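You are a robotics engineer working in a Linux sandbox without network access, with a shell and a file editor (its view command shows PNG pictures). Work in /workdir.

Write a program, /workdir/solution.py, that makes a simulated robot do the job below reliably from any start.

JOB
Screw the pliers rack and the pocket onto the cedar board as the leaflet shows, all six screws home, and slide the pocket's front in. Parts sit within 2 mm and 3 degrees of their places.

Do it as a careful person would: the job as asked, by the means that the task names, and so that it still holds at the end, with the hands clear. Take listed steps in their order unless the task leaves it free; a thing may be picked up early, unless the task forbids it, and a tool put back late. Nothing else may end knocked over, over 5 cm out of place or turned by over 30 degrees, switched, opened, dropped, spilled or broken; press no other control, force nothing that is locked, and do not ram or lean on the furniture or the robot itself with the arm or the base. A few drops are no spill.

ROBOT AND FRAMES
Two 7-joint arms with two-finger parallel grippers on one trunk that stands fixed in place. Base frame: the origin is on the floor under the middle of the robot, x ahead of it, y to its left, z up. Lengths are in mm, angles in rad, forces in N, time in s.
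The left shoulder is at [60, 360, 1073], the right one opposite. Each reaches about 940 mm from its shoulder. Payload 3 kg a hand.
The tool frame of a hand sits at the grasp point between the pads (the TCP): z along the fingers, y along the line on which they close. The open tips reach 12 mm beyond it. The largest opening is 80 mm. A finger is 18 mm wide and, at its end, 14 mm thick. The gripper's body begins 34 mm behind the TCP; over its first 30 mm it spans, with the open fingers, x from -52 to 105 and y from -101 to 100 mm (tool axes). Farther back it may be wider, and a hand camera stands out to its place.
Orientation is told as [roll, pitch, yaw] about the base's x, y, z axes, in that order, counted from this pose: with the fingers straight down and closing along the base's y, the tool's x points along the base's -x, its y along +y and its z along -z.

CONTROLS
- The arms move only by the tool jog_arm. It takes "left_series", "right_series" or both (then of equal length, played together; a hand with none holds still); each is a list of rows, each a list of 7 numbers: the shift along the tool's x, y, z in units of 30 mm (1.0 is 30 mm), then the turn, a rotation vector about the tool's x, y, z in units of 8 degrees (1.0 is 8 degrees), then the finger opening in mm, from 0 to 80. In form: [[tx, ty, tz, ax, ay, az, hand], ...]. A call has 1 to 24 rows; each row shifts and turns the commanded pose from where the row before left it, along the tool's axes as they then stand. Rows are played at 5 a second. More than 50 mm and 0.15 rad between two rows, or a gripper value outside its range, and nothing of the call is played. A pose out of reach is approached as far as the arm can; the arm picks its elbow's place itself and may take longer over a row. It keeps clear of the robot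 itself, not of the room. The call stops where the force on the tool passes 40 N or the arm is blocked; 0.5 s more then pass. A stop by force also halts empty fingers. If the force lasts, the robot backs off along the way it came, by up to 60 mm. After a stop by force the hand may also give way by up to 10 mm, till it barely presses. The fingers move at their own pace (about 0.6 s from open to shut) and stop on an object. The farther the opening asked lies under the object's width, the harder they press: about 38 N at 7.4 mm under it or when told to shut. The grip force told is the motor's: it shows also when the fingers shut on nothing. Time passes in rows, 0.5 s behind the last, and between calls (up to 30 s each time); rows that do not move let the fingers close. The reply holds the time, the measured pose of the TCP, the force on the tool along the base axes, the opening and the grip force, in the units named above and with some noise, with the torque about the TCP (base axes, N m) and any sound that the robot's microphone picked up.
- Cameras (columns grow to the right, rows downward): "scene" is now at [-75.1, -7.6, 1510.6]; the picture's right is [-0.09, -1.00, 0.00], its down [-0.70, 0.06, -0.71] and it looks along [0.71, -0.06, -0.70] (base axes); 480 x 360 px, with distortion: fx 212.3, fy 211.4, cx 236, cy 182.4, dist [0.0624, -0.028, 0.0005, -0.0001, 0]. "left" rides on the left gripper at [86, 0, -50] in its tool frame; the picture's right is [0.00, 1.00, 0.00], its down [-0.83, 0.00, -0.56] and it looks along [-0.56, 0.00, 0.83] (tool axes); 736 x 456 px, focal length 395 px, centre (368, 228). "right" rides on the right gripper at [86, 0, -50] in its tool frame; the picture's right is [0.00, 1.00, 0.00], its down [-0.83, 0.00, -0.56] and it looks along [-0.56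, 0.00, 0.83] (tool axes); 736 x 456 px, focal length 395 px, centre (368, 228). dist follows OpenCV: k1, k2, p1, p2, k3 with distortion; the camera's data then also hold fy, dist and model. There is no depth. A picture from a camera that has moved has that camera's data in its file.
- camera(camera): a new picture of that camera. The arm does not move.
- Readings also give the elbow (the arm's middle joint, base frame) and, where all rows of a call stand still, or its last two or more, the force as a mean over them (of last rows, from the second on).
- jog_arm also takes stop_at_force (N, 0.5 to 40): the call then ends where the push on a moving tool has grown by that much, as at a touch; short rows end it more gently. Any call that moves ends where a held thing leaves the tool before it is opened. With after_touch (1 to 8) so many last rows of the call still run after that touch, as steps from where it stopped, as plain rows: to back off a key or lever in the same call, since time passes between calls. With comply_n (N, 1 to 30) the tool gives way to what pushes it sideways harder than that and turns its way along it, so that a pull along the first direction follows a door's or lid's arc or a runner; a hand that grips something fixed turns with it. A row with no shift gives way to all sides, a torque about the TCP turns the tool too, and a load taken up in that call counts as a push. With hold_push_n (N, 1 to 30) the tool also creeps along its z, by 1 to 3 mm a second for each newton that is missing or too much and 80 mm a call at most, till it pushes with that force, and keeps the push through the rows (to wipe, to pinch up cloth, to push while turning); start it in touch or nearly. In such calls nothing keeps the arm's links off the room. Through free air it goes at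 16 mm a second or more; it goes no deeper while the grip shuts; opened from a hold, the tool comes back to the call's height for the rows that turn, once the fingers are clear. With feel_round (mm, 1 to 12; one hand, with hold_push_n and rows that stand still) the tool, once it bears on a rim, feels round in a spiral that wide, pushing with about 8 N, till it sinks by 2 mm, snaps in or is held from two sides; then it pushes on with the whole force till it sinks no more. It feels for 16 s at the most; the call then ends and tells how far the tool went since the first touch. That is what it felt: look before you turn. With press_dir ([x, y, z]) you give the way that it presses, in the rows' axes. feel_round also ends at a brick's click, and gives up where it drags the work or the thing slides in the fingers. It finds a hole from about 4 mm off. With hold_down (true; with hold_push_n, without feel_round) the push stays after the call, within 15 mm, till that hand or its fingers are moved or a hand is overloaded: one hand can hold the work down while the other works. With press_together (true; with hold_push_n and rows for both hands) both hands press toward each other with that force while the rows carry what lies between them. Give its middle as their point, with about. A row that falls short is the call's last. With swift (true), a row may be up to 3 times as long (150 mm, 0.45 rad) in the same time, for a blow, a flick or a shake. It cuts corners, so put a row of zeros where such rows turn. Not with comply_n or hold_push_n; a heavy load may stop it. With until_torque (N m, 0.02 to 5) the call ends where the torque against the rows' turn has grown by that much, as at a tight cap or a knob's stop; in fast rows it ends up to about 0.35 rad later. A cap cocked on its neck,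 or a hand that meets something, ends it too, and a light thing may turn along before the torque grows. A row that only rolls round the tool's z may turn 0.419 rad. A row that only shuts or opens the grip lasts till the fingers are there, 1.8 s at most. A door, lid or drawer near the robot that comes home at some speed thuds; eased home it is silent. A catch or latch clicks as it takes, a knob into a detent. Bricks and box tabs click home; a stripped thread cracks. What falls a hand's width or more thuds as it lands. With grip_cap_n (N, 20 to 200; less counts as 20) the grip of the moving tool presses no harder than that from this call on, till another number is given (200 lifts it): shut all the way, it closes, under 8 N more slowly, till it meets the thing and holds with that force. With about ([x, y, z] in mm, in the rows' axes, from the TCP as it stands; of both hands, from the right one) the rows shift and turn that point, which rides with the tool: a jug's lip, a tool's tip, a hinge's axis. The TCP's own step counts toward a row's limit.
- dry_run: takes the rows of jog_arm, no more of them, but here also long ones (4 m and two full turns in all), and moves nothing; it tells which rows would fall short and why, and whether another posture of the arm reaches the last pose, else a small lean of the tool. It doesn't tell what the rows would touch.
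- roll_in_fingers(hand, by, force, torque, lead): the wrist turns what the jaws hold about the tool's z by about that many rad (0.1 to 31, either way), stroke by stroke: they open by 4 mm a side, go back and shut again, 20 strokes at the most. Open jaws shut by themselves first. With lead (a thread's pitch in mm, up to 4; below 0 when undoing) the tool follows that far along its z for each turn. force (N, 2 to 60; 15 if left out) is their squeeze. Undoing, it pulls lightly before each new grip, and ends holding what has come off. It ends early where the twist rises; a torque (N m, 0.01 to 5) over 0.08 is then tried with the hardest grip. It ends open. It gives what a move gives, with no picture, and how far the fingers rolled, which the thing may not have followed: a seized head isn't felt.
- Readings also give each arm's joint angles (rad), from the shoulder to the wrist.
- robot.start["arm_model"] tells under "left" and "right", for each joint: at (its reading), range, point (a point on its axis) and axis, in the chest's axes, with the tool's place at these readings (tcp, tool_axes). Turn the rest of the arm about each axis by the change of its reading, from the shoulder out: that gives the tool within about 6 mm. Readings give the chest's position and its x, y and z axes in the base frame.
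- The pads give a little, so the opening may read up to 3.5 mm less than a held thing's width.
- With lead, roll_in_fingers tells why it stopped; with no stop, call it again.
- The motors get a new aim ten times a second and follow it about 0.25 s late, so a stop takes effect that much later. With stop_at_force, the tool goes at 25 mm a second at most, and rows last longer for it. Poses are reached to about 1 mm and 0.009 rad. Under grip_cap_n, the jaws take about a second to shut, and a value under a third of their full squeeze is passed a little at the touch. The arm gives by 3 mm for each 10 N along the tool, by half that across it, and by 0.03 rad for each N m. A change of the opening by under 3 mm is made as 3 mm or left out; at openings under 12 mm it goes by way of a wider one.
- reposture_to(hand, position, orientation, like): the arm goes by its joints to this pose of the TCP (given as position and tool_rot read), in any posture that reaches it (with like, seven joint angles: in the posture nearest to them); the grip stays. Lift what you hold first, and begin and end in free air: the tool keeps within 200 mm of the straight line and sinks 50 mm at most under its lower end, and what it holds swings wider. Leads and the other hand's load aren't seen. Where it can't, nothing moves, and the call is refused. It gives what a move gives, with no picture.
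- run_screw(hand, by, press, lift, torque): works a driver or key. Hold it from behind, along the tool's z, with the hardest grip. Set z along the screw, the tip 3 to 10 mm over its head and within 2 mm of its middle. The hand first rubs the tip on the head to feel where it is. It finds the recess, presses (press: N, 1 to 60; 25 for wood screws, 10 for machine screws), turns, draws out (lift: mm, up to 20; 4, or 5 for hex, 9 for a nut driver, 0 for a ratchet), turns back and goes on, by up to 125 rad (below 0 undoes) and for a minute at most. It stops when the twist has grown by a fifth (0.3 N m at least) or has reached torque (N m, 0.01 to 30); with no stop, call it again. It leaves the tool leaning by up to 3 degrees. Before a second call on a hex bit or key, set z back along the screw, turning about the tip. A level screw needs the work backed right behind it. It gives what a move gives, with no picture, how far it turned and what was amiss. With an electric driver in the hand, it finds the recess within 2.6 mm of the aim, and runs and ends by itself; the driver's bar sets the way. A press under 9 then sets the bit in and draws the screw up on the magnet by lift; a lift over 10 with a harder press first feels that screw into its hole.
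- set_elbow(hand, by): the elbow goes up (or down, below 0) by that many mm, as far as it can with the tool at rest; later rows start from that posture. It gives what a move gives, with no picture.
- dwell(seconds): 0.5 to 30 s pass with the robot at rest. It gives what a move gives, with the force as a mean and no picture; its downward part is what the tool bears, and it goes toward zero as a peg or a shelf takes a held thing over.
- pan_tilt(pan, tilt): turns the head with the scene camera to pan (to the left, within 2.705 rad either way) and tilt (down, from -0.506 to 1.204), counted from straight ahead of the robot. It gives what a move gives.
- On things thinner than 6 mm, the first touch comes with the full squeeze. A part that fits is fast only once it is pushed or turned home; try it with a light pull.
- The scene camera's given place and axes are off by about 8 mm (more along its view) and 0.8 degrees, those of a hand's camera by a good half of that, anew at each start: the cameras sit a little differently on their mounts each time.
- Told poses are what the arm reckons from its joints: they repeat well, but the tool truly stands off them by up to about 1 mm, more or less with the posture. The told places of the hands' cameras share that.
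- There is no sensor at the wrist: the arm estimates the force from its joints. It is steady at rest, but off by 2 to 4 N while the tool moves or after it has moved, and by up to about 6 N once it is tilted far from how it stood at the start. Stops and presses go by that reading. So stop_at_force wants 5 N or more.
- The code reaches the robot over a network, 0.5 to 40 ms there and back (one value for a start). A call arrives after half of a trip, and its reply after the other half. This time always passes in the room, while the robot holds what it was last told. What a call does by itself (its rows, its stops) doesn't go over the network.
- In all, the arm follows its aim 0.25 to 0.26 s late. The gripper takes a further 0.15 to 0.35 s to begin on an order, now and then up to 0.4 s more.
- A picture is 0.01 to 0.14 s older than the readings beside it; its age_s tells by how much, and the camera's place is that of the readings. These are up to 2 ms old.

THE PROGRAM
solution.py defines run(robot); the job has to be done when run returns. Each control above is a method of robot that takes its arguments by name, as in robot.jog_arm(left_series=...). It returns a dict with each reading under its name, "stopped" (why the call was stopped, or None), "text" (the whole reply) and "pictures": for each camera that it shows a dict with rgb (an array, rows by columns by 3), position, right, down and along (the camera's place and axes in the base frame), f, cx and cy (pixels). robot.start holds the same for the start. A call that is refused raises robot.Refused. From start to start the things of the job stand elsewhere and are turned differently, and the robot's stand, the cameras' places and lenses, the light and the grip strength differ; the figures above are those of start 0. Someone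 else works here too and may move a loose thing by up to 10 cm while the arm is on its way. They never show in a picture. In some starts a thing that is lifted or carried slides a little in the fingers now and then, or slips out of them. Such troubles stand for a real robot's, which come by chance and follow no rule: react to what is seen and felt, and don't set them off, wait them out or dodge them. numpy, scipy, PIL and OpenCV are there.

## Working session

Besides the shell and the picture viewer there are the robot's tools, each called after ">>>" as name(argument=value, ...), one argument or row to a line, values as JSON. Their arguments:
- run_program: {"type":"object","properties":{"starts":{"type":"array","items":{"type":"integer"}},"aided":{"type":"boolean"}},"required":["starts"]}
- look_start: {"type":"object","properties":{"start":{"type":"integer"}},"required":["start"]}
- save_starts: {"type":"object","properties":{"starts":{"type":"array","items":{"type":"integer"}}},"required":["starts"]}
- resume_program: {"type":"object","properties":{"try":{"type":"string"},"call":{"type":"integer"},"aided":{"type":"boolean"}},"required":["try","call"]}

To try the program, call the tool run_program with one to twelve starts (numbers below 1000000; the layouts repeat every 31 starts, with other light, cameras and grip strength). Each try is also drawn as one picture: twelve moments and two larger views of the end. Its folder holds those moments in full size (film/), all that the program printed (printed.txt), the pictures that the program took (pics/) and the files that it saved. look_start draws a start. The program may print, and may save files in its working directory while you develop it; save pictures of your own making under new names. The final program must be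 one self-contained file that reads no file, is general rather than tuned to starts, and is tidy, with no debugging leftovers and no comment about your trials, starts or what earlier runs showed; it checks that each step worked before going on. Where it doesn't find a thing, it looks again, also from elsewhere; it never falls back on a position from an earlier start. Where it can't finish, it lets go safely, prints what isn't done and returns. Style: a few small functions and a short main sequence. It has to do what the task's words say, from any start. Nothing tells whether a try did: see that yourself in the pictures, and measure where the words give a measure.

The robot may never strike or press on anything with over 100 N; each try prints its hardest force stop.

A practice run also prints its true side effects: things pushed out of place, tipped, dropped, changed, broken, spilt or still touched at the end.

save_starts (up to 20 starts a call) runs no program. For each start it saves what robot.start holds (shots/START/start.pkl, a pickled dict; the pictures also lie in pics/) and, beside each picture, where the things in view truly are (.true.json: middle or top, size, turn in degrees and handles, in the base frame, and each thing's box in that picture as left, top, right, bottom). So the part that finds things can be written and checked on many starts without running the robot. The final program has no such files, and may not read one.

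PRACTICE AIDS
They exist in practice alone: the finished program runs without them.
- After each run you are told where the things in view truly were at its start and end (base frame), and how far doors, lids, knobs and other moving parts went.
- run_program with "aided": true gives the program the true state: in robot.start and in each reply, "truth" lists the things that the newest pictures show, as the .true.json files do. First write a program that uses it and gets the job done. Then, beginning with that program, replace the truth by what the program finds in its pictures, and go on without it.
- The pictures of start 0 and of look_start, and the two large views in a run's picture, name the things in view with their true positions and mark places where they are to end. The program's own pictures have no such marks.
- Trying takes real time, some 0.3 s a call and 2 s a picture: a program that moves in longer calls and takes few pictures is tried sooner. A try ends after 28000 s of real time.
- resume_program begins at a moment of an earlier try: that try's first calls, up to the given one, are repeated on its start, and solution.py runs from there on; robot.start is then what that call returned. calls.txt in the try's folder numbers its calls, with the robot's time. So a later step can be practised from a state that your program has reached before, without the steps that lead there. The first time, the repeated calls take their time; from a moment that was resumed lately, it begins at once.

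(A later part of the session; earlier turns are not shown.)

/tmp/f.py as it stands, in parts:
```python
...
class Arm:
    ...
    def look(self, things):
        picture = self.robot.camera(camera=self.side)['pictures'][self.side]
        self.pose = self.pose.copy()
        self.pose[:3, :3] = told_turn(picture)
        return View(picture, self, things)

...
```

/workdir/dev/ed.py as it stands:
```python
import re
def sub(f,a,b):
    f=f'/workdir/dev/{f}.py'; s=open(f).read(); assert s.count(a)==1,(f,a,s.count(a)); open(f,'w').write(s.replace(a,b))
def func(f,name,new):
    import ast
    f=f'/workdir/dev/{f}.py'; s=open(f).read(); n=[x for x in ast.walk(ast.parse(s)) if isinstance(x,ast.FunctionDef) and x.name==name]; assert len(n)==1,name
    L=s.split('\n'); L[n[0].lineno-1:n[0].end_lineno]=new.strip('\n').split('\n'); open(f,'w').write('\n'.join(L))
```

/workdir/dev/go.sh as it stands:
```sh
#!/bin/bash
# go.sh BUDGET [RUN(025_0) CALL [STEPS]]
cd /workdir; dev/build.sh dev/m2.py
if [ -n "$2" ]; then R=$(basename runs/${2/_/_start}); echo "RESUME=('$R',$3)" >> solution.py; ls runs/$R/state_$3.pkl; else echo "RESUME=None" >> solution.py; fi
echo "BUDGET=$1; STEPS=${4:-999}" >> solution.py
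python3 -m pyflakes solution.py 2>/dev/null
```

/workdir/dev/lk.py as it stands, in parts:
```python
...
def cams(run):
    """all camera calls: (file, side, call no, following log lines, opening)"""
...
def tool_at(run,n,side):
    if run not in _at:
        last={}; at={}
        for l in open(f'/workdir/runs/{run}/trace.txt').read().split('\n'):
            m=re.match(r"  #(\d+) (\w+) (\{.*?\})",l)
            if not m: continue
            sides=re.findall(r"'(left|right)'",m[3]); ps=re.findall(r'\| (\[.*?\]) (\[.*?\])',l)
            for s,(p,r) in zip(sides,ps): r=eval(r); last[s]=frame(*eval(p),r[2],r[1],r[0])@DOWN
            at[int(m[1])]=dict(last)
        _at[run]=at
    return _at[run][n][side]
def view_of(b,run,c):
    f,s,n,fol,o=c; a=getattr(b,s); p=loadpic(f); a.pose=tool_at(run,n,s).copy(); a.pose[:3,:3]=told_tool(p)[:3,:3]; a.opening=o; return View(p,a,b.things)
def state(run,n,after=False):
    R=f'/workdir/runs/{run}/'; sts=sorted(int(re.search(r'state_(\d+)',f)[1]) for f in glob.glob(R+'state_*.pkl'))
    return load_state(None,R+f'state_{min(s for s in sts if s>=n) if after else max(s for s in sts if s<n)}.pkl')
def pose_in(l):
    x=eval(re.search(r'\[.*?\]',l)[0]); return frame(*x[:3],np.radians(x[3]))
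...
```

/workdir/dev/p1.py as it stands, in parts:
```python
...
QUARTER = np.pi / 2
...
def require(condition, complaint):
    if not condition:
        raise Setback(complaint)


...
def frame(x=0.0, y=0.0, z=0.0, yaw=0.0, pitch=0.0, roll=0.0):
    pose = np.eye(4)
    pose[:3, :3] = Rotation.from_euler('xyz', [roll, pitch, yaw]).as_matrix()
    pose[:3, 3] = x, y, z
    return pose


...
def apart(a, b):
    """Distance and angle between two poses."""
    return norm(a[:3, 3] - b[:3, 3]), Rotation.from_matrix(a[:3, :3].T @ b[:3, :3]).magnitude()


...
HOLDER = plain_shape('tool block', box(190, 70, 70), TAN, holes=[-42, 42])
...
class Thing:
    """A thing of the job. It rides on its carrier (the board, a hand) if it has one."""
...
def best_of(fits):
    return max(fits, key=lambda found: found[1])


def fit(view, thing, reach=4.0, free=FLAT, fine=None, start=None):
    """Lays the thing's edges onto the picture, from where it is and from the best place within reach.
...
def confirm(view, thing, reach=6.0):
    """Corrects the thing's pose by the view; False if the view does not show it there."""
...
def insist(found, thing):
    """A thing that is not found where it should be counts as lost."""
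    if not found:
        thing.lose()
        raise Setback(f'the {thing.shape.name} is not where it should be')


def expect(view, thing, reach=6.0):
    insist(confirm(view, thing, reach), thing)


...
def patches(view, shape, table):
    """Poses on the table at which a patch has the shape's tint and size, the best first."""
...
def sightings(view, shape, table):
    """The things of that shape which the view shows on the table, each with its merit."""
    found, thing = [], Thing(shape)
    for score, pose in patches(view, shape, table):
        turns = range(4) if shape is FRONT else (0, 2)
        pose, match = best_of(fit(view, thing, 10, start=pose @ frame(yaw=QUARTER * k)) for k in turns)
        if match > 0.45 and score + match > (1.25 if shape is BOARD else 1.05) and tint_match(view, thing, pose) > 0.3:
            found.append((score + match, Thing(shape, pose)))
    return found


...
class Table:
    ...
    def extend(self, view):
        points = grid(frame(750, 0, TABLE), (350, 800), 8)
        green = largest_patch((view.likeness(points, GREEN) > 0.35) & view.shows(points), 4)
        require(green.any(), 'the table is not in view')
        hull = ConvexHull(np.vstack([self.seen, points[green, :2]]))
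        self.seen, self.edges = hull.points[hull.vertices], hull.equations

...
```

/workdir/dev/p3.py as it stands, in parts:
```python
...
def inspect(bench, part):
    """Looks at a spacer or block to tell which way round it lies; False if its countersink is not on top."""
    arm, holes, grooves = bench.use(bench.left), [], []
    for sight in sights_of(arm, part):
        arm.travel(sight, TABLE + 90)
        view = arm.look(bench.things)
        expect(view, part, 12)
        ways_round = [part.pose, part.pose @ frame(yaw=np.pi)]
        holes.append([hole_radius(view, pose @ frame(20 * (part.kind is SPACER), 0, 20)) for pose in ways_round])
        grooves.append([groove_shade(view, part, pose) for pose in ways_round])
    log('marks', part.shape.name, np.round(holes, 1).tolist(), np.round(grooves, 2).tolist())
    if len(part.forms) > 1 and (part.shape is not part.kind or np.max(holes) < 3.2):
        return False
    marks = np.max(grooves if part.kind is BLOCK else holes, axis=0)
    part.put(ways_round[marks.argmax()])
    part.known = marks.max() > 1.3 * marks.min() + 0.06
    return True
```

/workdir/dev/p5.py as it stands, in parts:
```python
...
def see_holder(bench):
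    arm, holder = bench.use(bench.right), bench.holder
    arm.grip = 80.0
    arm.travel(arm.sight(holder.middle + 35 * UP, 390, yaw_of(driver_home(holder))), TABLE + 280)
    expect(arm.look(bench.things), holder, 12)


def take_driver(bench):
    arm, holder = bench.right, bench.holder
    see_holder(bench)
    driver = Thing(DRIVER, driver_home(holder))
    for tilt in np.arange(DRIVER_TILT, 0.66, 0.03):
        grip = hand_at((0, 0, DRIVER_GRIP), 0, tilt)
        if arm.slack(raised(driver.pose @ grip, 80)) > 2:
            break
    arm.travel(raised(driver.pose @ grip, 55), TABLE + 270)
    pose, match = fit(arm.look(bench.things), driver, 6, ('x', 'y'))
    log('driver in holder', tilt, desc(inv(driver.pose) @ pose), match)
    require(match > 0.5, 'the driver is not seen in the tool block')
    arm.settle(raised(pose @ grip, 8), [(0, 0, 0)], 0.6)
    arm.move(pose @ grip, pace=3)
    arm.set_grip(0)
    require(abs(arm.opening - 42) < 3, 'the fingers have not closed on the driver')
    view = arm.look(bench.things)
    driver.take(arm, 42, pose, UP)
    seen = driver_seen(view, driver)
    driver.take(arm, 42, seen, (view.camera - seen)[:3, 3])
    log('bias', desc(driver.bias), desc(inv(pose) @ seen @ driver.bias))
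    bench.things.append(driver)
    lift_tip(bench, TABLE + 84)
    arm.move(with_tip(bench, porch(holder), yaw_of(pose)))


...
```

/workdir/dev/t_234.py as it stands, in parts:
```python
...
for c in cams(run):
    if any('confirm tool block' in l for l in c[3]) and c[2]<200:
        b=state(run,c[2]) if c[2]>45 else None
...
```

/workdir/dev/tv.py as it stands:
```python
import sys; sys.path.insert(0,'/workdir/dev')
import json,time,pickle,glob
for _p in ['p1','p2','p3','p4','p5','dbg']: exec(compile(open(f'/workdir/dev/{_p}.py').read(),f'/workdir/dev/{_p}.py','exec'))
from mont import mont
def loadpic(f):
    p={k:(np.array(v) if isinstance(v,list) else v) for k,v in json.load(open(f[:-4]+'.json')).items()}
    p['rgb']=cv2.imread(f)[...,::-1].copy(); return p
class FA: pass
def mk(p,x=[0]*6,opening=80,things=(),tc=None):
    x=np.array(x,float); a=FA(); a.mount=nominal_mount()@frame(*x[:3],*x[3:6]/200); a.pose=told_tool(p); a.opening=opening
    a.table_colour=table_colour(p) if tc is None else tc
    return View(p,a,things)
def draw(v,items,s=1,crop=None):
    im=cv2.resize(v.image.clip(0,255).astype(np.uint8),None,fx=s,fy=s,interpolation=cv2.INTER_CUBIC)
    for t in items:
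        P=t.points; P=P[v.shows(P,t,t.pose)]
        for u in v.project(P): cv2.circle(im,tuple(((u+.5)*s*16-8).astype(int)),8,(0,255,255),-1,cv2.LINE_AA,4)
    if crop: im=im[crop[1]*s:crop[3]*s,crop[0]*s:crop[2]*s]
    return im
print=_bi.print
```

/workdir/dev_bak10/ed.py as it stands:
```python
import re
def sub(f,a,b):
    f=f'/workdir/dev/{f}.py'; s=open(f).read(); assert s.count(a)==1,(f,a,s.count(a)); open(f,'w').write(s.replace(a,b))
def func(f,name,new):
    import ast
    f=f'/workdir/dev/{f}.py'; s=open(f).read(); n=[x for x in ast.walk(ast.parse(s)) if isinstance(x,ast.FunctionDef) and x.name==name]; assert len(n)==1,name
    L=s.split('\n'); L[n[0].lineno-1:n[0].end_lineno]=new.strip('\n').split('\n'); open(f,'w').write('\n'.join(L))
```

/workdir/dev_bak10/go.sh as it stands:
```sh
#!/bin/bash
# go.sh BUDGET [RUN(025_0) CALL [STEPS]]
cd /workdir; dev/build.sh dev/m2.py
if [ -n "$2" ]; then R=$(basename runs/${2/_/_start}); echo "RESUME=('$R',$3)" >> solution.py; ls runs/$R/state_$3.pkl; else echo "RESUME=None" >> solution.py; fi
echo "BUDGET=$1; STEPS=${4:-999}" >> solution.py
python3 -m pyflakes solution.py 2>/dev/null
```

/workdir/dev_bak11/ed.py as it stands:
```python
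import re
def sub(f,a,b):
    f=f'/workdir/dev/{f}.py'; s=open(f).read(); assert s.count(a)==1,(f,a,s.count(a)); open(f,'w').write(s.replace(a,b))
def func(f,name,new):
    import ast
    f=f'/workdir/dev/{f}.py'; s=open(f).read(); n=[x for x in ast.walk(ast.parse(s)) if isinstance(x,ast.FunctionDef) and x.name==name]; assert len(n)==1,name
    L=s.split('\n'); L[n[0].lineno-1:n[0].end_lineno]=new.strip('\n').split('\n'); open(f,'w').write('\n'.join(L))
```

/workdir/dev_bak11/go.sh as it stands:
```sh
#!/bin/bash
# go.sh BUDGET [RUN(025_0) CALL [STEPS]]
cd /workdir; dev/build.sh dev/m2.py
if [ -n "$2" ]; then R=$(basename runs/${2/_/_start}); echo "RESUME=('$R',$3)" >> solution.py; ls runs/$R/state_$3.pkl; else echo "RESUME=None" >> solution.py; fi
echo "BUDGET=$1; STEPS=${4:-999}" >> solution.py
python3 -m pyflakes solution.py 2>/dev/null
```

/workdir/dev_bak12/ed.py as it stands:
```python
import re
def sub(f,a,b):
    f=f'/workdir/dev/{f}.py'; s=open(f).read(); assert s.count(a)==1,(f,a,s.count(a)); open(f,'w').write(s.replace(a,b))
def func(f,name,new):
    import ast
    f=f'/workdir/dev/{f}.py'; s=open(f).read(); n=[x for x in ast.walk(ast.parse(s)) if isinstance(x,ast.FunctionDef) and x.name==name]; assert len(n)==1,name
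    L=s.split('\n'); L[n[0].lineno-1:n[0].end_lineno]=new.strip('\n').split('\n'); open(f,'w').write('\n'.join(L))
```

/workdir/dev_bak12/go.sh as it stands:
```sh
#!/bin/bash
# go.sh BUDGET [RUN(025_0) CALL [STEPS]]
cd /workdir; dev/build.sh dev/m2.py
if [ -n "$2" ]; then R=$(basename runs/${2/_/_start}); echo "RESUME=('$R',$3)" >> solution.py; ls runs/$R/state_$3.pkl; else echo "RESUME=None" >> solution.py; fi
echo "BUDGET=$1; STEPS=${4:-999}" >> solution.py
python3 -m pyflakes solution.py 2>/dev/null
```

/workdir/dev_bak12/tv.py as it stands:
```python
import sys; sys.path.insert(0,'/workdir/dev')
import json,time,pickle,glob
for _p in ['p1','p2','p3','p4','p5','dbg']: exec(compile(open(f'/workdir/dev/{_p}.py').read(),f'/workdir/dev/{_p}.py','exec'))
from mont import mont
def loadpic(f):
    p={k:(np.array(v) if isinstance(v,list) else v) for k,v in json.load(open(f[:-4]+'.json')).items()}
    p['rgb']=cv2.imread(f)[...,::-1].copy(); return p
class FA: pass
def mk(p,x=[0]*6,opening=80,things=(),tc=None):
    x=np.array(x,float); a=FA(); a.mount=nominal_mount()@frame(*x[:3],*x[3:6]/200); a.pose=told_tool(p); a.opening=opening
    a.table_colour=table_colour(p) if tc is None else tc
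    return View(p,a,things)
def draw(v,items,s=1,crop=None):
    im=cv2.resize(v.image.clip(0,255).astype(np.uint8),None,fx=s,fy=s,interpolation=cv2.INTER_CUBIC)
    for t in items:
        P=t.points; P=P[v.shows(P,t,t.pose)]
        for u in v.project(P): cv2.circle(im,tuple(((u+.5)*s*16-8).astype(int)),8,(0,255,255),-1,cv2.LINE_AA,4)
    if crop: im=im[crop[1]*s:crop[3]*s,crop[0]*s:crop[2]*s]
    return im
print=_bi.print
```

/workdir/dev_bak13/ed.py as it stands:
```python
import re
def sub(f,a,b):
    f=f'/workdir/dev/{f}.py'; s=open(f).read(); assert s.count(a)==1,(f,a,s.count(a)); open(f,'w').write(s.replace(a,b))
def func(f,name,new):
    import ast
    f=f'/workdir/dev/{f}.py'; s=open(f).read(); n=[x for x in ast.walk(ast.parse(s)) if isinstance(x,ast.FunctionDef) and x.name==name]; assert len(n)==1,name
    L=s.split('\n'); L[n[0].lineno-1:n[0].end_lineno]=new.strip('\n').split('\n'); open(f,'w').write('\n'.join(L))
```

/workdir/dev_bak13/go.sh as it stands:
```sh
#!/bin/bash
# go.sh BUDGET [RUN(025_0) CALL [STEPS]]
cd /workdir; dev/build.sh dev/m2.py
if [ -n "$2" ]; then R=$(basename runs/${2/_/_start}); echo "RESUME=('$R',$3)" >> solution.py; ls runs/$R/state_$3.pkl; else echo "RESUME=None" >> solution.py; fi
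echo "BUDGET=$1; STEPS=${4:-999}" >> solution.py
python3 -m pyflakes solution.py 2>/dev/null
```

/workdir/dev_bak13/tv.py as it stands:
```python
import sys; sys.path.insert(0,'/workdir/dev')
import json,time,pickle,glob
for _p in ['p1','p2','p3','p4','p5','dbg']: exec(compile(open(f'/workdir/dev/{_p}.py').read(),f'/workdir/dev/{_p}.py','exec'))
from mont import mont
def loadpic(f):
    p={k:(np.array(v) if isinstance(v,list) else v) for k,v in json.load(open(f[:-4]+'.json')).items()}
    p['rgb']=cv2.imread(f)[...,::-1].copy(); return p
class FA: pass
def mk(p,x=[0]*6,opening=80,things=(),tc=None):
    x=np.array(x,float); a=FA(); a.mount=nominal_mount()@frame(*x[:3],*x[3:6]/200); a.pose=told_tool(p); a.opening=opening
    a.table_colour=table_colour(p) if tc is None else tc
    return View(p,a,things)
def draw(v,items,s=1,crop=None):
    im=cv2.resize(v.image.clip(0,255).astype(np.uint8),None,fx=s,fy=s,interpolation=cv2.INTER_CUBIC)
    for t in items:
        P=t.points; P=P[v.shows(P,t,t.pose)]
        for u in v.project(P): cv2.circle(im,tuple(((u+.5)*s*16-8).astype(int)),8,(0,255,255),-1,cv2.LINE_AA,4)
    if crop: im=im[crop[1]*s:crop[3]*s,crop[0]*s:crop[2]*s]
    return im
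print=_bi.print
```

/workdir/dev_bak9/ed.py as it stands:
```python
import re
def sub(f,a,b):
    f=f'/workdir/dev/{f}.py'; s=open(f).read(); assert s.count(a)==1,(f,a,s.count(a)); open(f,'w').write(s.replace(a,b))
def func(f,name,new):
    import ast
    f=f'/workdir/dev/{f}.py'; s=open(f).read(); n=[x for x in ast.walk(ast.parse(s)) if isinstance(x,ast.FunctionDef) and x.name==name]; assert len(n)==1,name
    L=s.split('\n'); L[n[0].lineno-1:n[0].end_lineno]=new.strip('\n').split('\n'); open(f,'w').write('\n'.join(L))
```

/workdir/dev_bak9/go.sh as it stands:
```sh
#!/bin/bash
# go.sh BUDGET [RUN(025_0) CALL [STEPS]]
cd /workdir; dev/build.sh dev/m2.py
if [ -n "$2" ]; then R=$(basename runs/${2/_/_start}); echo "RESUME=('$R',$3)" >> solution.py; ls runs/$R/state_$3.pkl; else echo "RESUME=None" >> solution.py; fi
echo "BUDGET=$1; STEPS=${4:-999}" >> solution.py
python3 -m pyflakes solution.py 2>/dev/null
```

```bash
cd /workdir/dev; cat > t_hs.py <<'E'
from lk import *
import tv
for run in sorted(os.path.basename(r) for p in ('052','053','054','081') for r in glob.glob(f'/workdir/runs/{p}_start*')):
    L=open(f'/workdir/runs/{run}/trace.txt').read().split('\n')
    last=[l for l in L if l.startswith('confirm tool block')]
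    if not last: continue
    truth=pose_in(last[-1]); b=state(run,1,after=False) ; cs=cams(run)[:2]
    try:
        b.left.pose
        vs=[]
        for f,s,n,fol,o in cs:
            vs.append(view_of(b,run,(f,s,n,fol,o)))
        for v in vs: b.table.extend(v)
    except Exception as e: print(run,'ERR',e); continue
    out=[]
    v=vs[1]; th=Thing(HOLDER)
    for score,pose in patches(v,HOLDER,b.table)[:1]:
        for reach in (10,35):
            p,m=best_of(fit(v,th,reach,start=pose@frame(yaw=QUARTER*k)) for k in (0,2))
            out.append(f'{reach}: {apart(p,truth)[0]:5.1f} m{m:.2f}')
    print(run,round(score,2),*out)
E
sed -i '1a import os' t_hs.py; python3 t_hs.py 2>&1 | tail -50
```

```text
052_start186 0.41 10:  49.8 m0.20 35:  73.0 m0.23
052_start187 0.41 10:  57.1 m0.39 35:  82.0 m0.39
052_start188 0.62 10:  15.4 m0.79 35:  15.4 m0.79
052_start190 0.64 10:  44.7 m0.24 35:  41.3 m0.26
052_start192 0.49 10:  30.7 m0.25 35:   5.4 m0.86
052_start199 0.51 10:  78.3 m0.34 35:  90.8 m0.34
052_start200 0.56 10:   5.4 m0.96 35:   5.4 m0.97
052_start202 0.56 10:   3.4 m0.82 35:   3.3 m0.84
052_start214 0.65 10:  11.4 m0.79 35:  11.4 m0.79
052_start215 0.62 10:   1.7 m0.97 35:   1.7 m0.97
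053_start186 0.41 10:  47.1 m0.22 35:  72.9 m0.23
053_start189 0.48 10:  51.8 m0.20 35:  27.1 m0.30
053_start191 0.52 10:  10.5 m0.76 35:  10.5 m0.76
053_start193 0.5 10: 413.1 m0.38 35: 412.1 m0.46
053_start194 0.56 10:   9.8 m0.94 35:   9.8 m0.94
053_start195 0.62 10:   0.8 m0.88 35:   0.8 m0.88
053_start196 0.48 10:  29.1 m0.32 35:   7.0 m0.97
053_start197 0.51 10:  46.2 m0.29 35:  78.3 m0.28
053_start198 0.56 10:   7.6 m0.76 35:   7.6 m0.76
053_start201 0.53 10:   4.4 m0.95 35:   4.4 m0.95
054_start203 0.52 10:  45.8 m0.48 35:   7.3 m0.87
054_start204 0.55 10:   9.0 m0.73 35:   9.0 m0.73
054_start205 0.47 10:  44.3 m0.20 35:  81.4 m0.33
054_start207 0.63 10:   3.6 m0.77 35:   3.6 m0.77
054_start208 0.6 10:  15.0 m0.72 35:  14.9 m0.72
054_start209 0.6 10:   9.2 m0.92 35:   9.2 m0.92
054_start210 0.58 10:   4.3 m0.80 35:   4.3 m0.80
054_start211 0.55 10:  51.5 m0.45 35:  51.1 m0.44
054_start212 0.54 10:  61.0 m0.23 35:  70.3 m0.27
081_start225 0.56 10:  16.4 m0.57 35:  16.3 m0.57
081_start226 0.6 10:   8.0 m0.92 35:   8.0 m0.92
081_start227 0.46 10:  22.6 m0.40 35:   2.7 m0.77
081_start228 0.56 10:   3.4 m0.81 35:   3.4 m0.81
081_start229 0.57 10:   2.4 m0.90 35:   2.4 m0.90
081_start230 0.53 10:  85.3 m0.26 35:  95.9 m0.17
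081_start231 0.5 10:   2.9 m0.78 35:   2.9 m0.78
081_start232 0.54 10:   5.1 m0.93 35:   5.1 m0.93
081_start233 0.54 10:  43.4 m0.25 35:  69.6 m0.33
081_start234 0.58 10:  28.1 m0.49 35:   7.8 m0.90
081_start235 0.56 10:   9.0 m0.94 35:   9.0 m0.94
081_start236 0.49 10:  50.3 m0.21 35:  36.1 m0.44
```

```bash
cd /workdir/dev; python3 - <<'E'
from ed import *
sub('p1',"""    found, thing = [], Thing(shape)
""","""    found, thing, reach = [], Thing(shape), 35 if shape is HOLDER else 10
""")
sub('p1',"best_of(fit(view, thing, 10, start=pose @ frame(yaw=QUARTER * k)) for k in turns)","best_of(fit(view, thing, reach, start=pose @ frame(yaw=QUARTER * k)) for k in turns)")
sub('p5',"""    expect(arm.look(bench.things), holder, 12)
""","""    view = arm.look(bench.things)
    confirm(view, holder, 40)
    expect(view, holder, 12)
""")
sub('p5',"""    require(match > 0.5, 'the driver is not seen in the tool block')
""","""    insist(match > 0.5, holder)
""")
E
cd ..; for s in 226 227 229 230 232 233 235; do echo == $s; grep -B3 -A1 "PRINT" runs/081_start$s/trace.txt | grep -v "^  #\|STATE\|^--" | cut -c1-150; done
```

```text
== 226
confirm pliers bar [716.9, 419.8, 740.0, -90.64] [3.07 0.01 0.3  0.03] 
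PRINT Trying to place the bar: the pliers bar is not where it should be.
== 227
confirm spacer [802.4, 378.5, 740.0, 3.76] [2.03 0.07 0.07 0.  ] 
PRINT Trying to place the right spacer: the spacer is not where it should be.
== 229
grasp [0.0, -0.7, 0.3, -0.22, 0.0, 0.0] [-0.2, -0.2, 1.1, 0.05, -0.27, -0.34] 1.0
PRINT Trying to place the left spacer: stopped in row 6 (left hand): the held thing left the tool.
== 230
put down grooved block [640.0, 460.0, 740.0, -0.36, 0.0, 0.0]
PRINT Trying to get ready: stopped in row 8 (left hand): the held thing left the tool.
hold spacer [0.0, -0.1, 0.1, -0.02, -0.04, -0.2] 1.0 1.0
confirm board [660.6, 6.4, 740.6, -90.14] [1.49 0.   0.94 0.6 ] 
PRINT Trying to place the right spacer: stopped in row 5 (left hand): the held thing left the tool.
grasp [0.0, -1.6, 0.4, -0.05, 0.0, 0.0] [-0.4, -1.1, 0.2, -0.14, 0.3, 0.07] 0.98
PRINT Trying to place the right spacer: stopped in row 5 (left hand): the held thing left the tool.
== 232
confirm spacer [616.9, 94.3, 740.0, -14.17] [6.66 0.   0.12 0.01] 
PRINT Trying to get ready: the spacer is not where it should be.
== 233
confirm pocket front [837.2, 360.8, 740.0, -90.6] [1.91 0.01 0.35 0.57] 
PRINT Trying to fetch the front: the pocket front is not where it should be.
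== 235
confirm spacer [643.8, 281.4, 740.0, -6.63] [8.12 0.05 0.14 0.17] 
PRINT Trying to place the left spacer: the spacer is not where it should be.
grasp [1.5, 0.1, -1.1, 0.48, 0.0, 0.0] [1.1, -0.5, -1.1, 0.51, 0.29, 0.17] 0.83
PRINT Trying to place the left block: stopped in row 6 (left hand): the held thing left the tool.
grasp [-0.6, 0.8, -0.9, -0.46, 0.0, 0.0] [-0.3, 0.7, -1.0, -0.53, 0.15, 0.1] 0.86
PRINT Trying to place the right block: stopped in row 5 (left hand): the held thing left the tool.
```

```bash
cd /workdir; dev/go.sh 14
```

```text
(no output)
```

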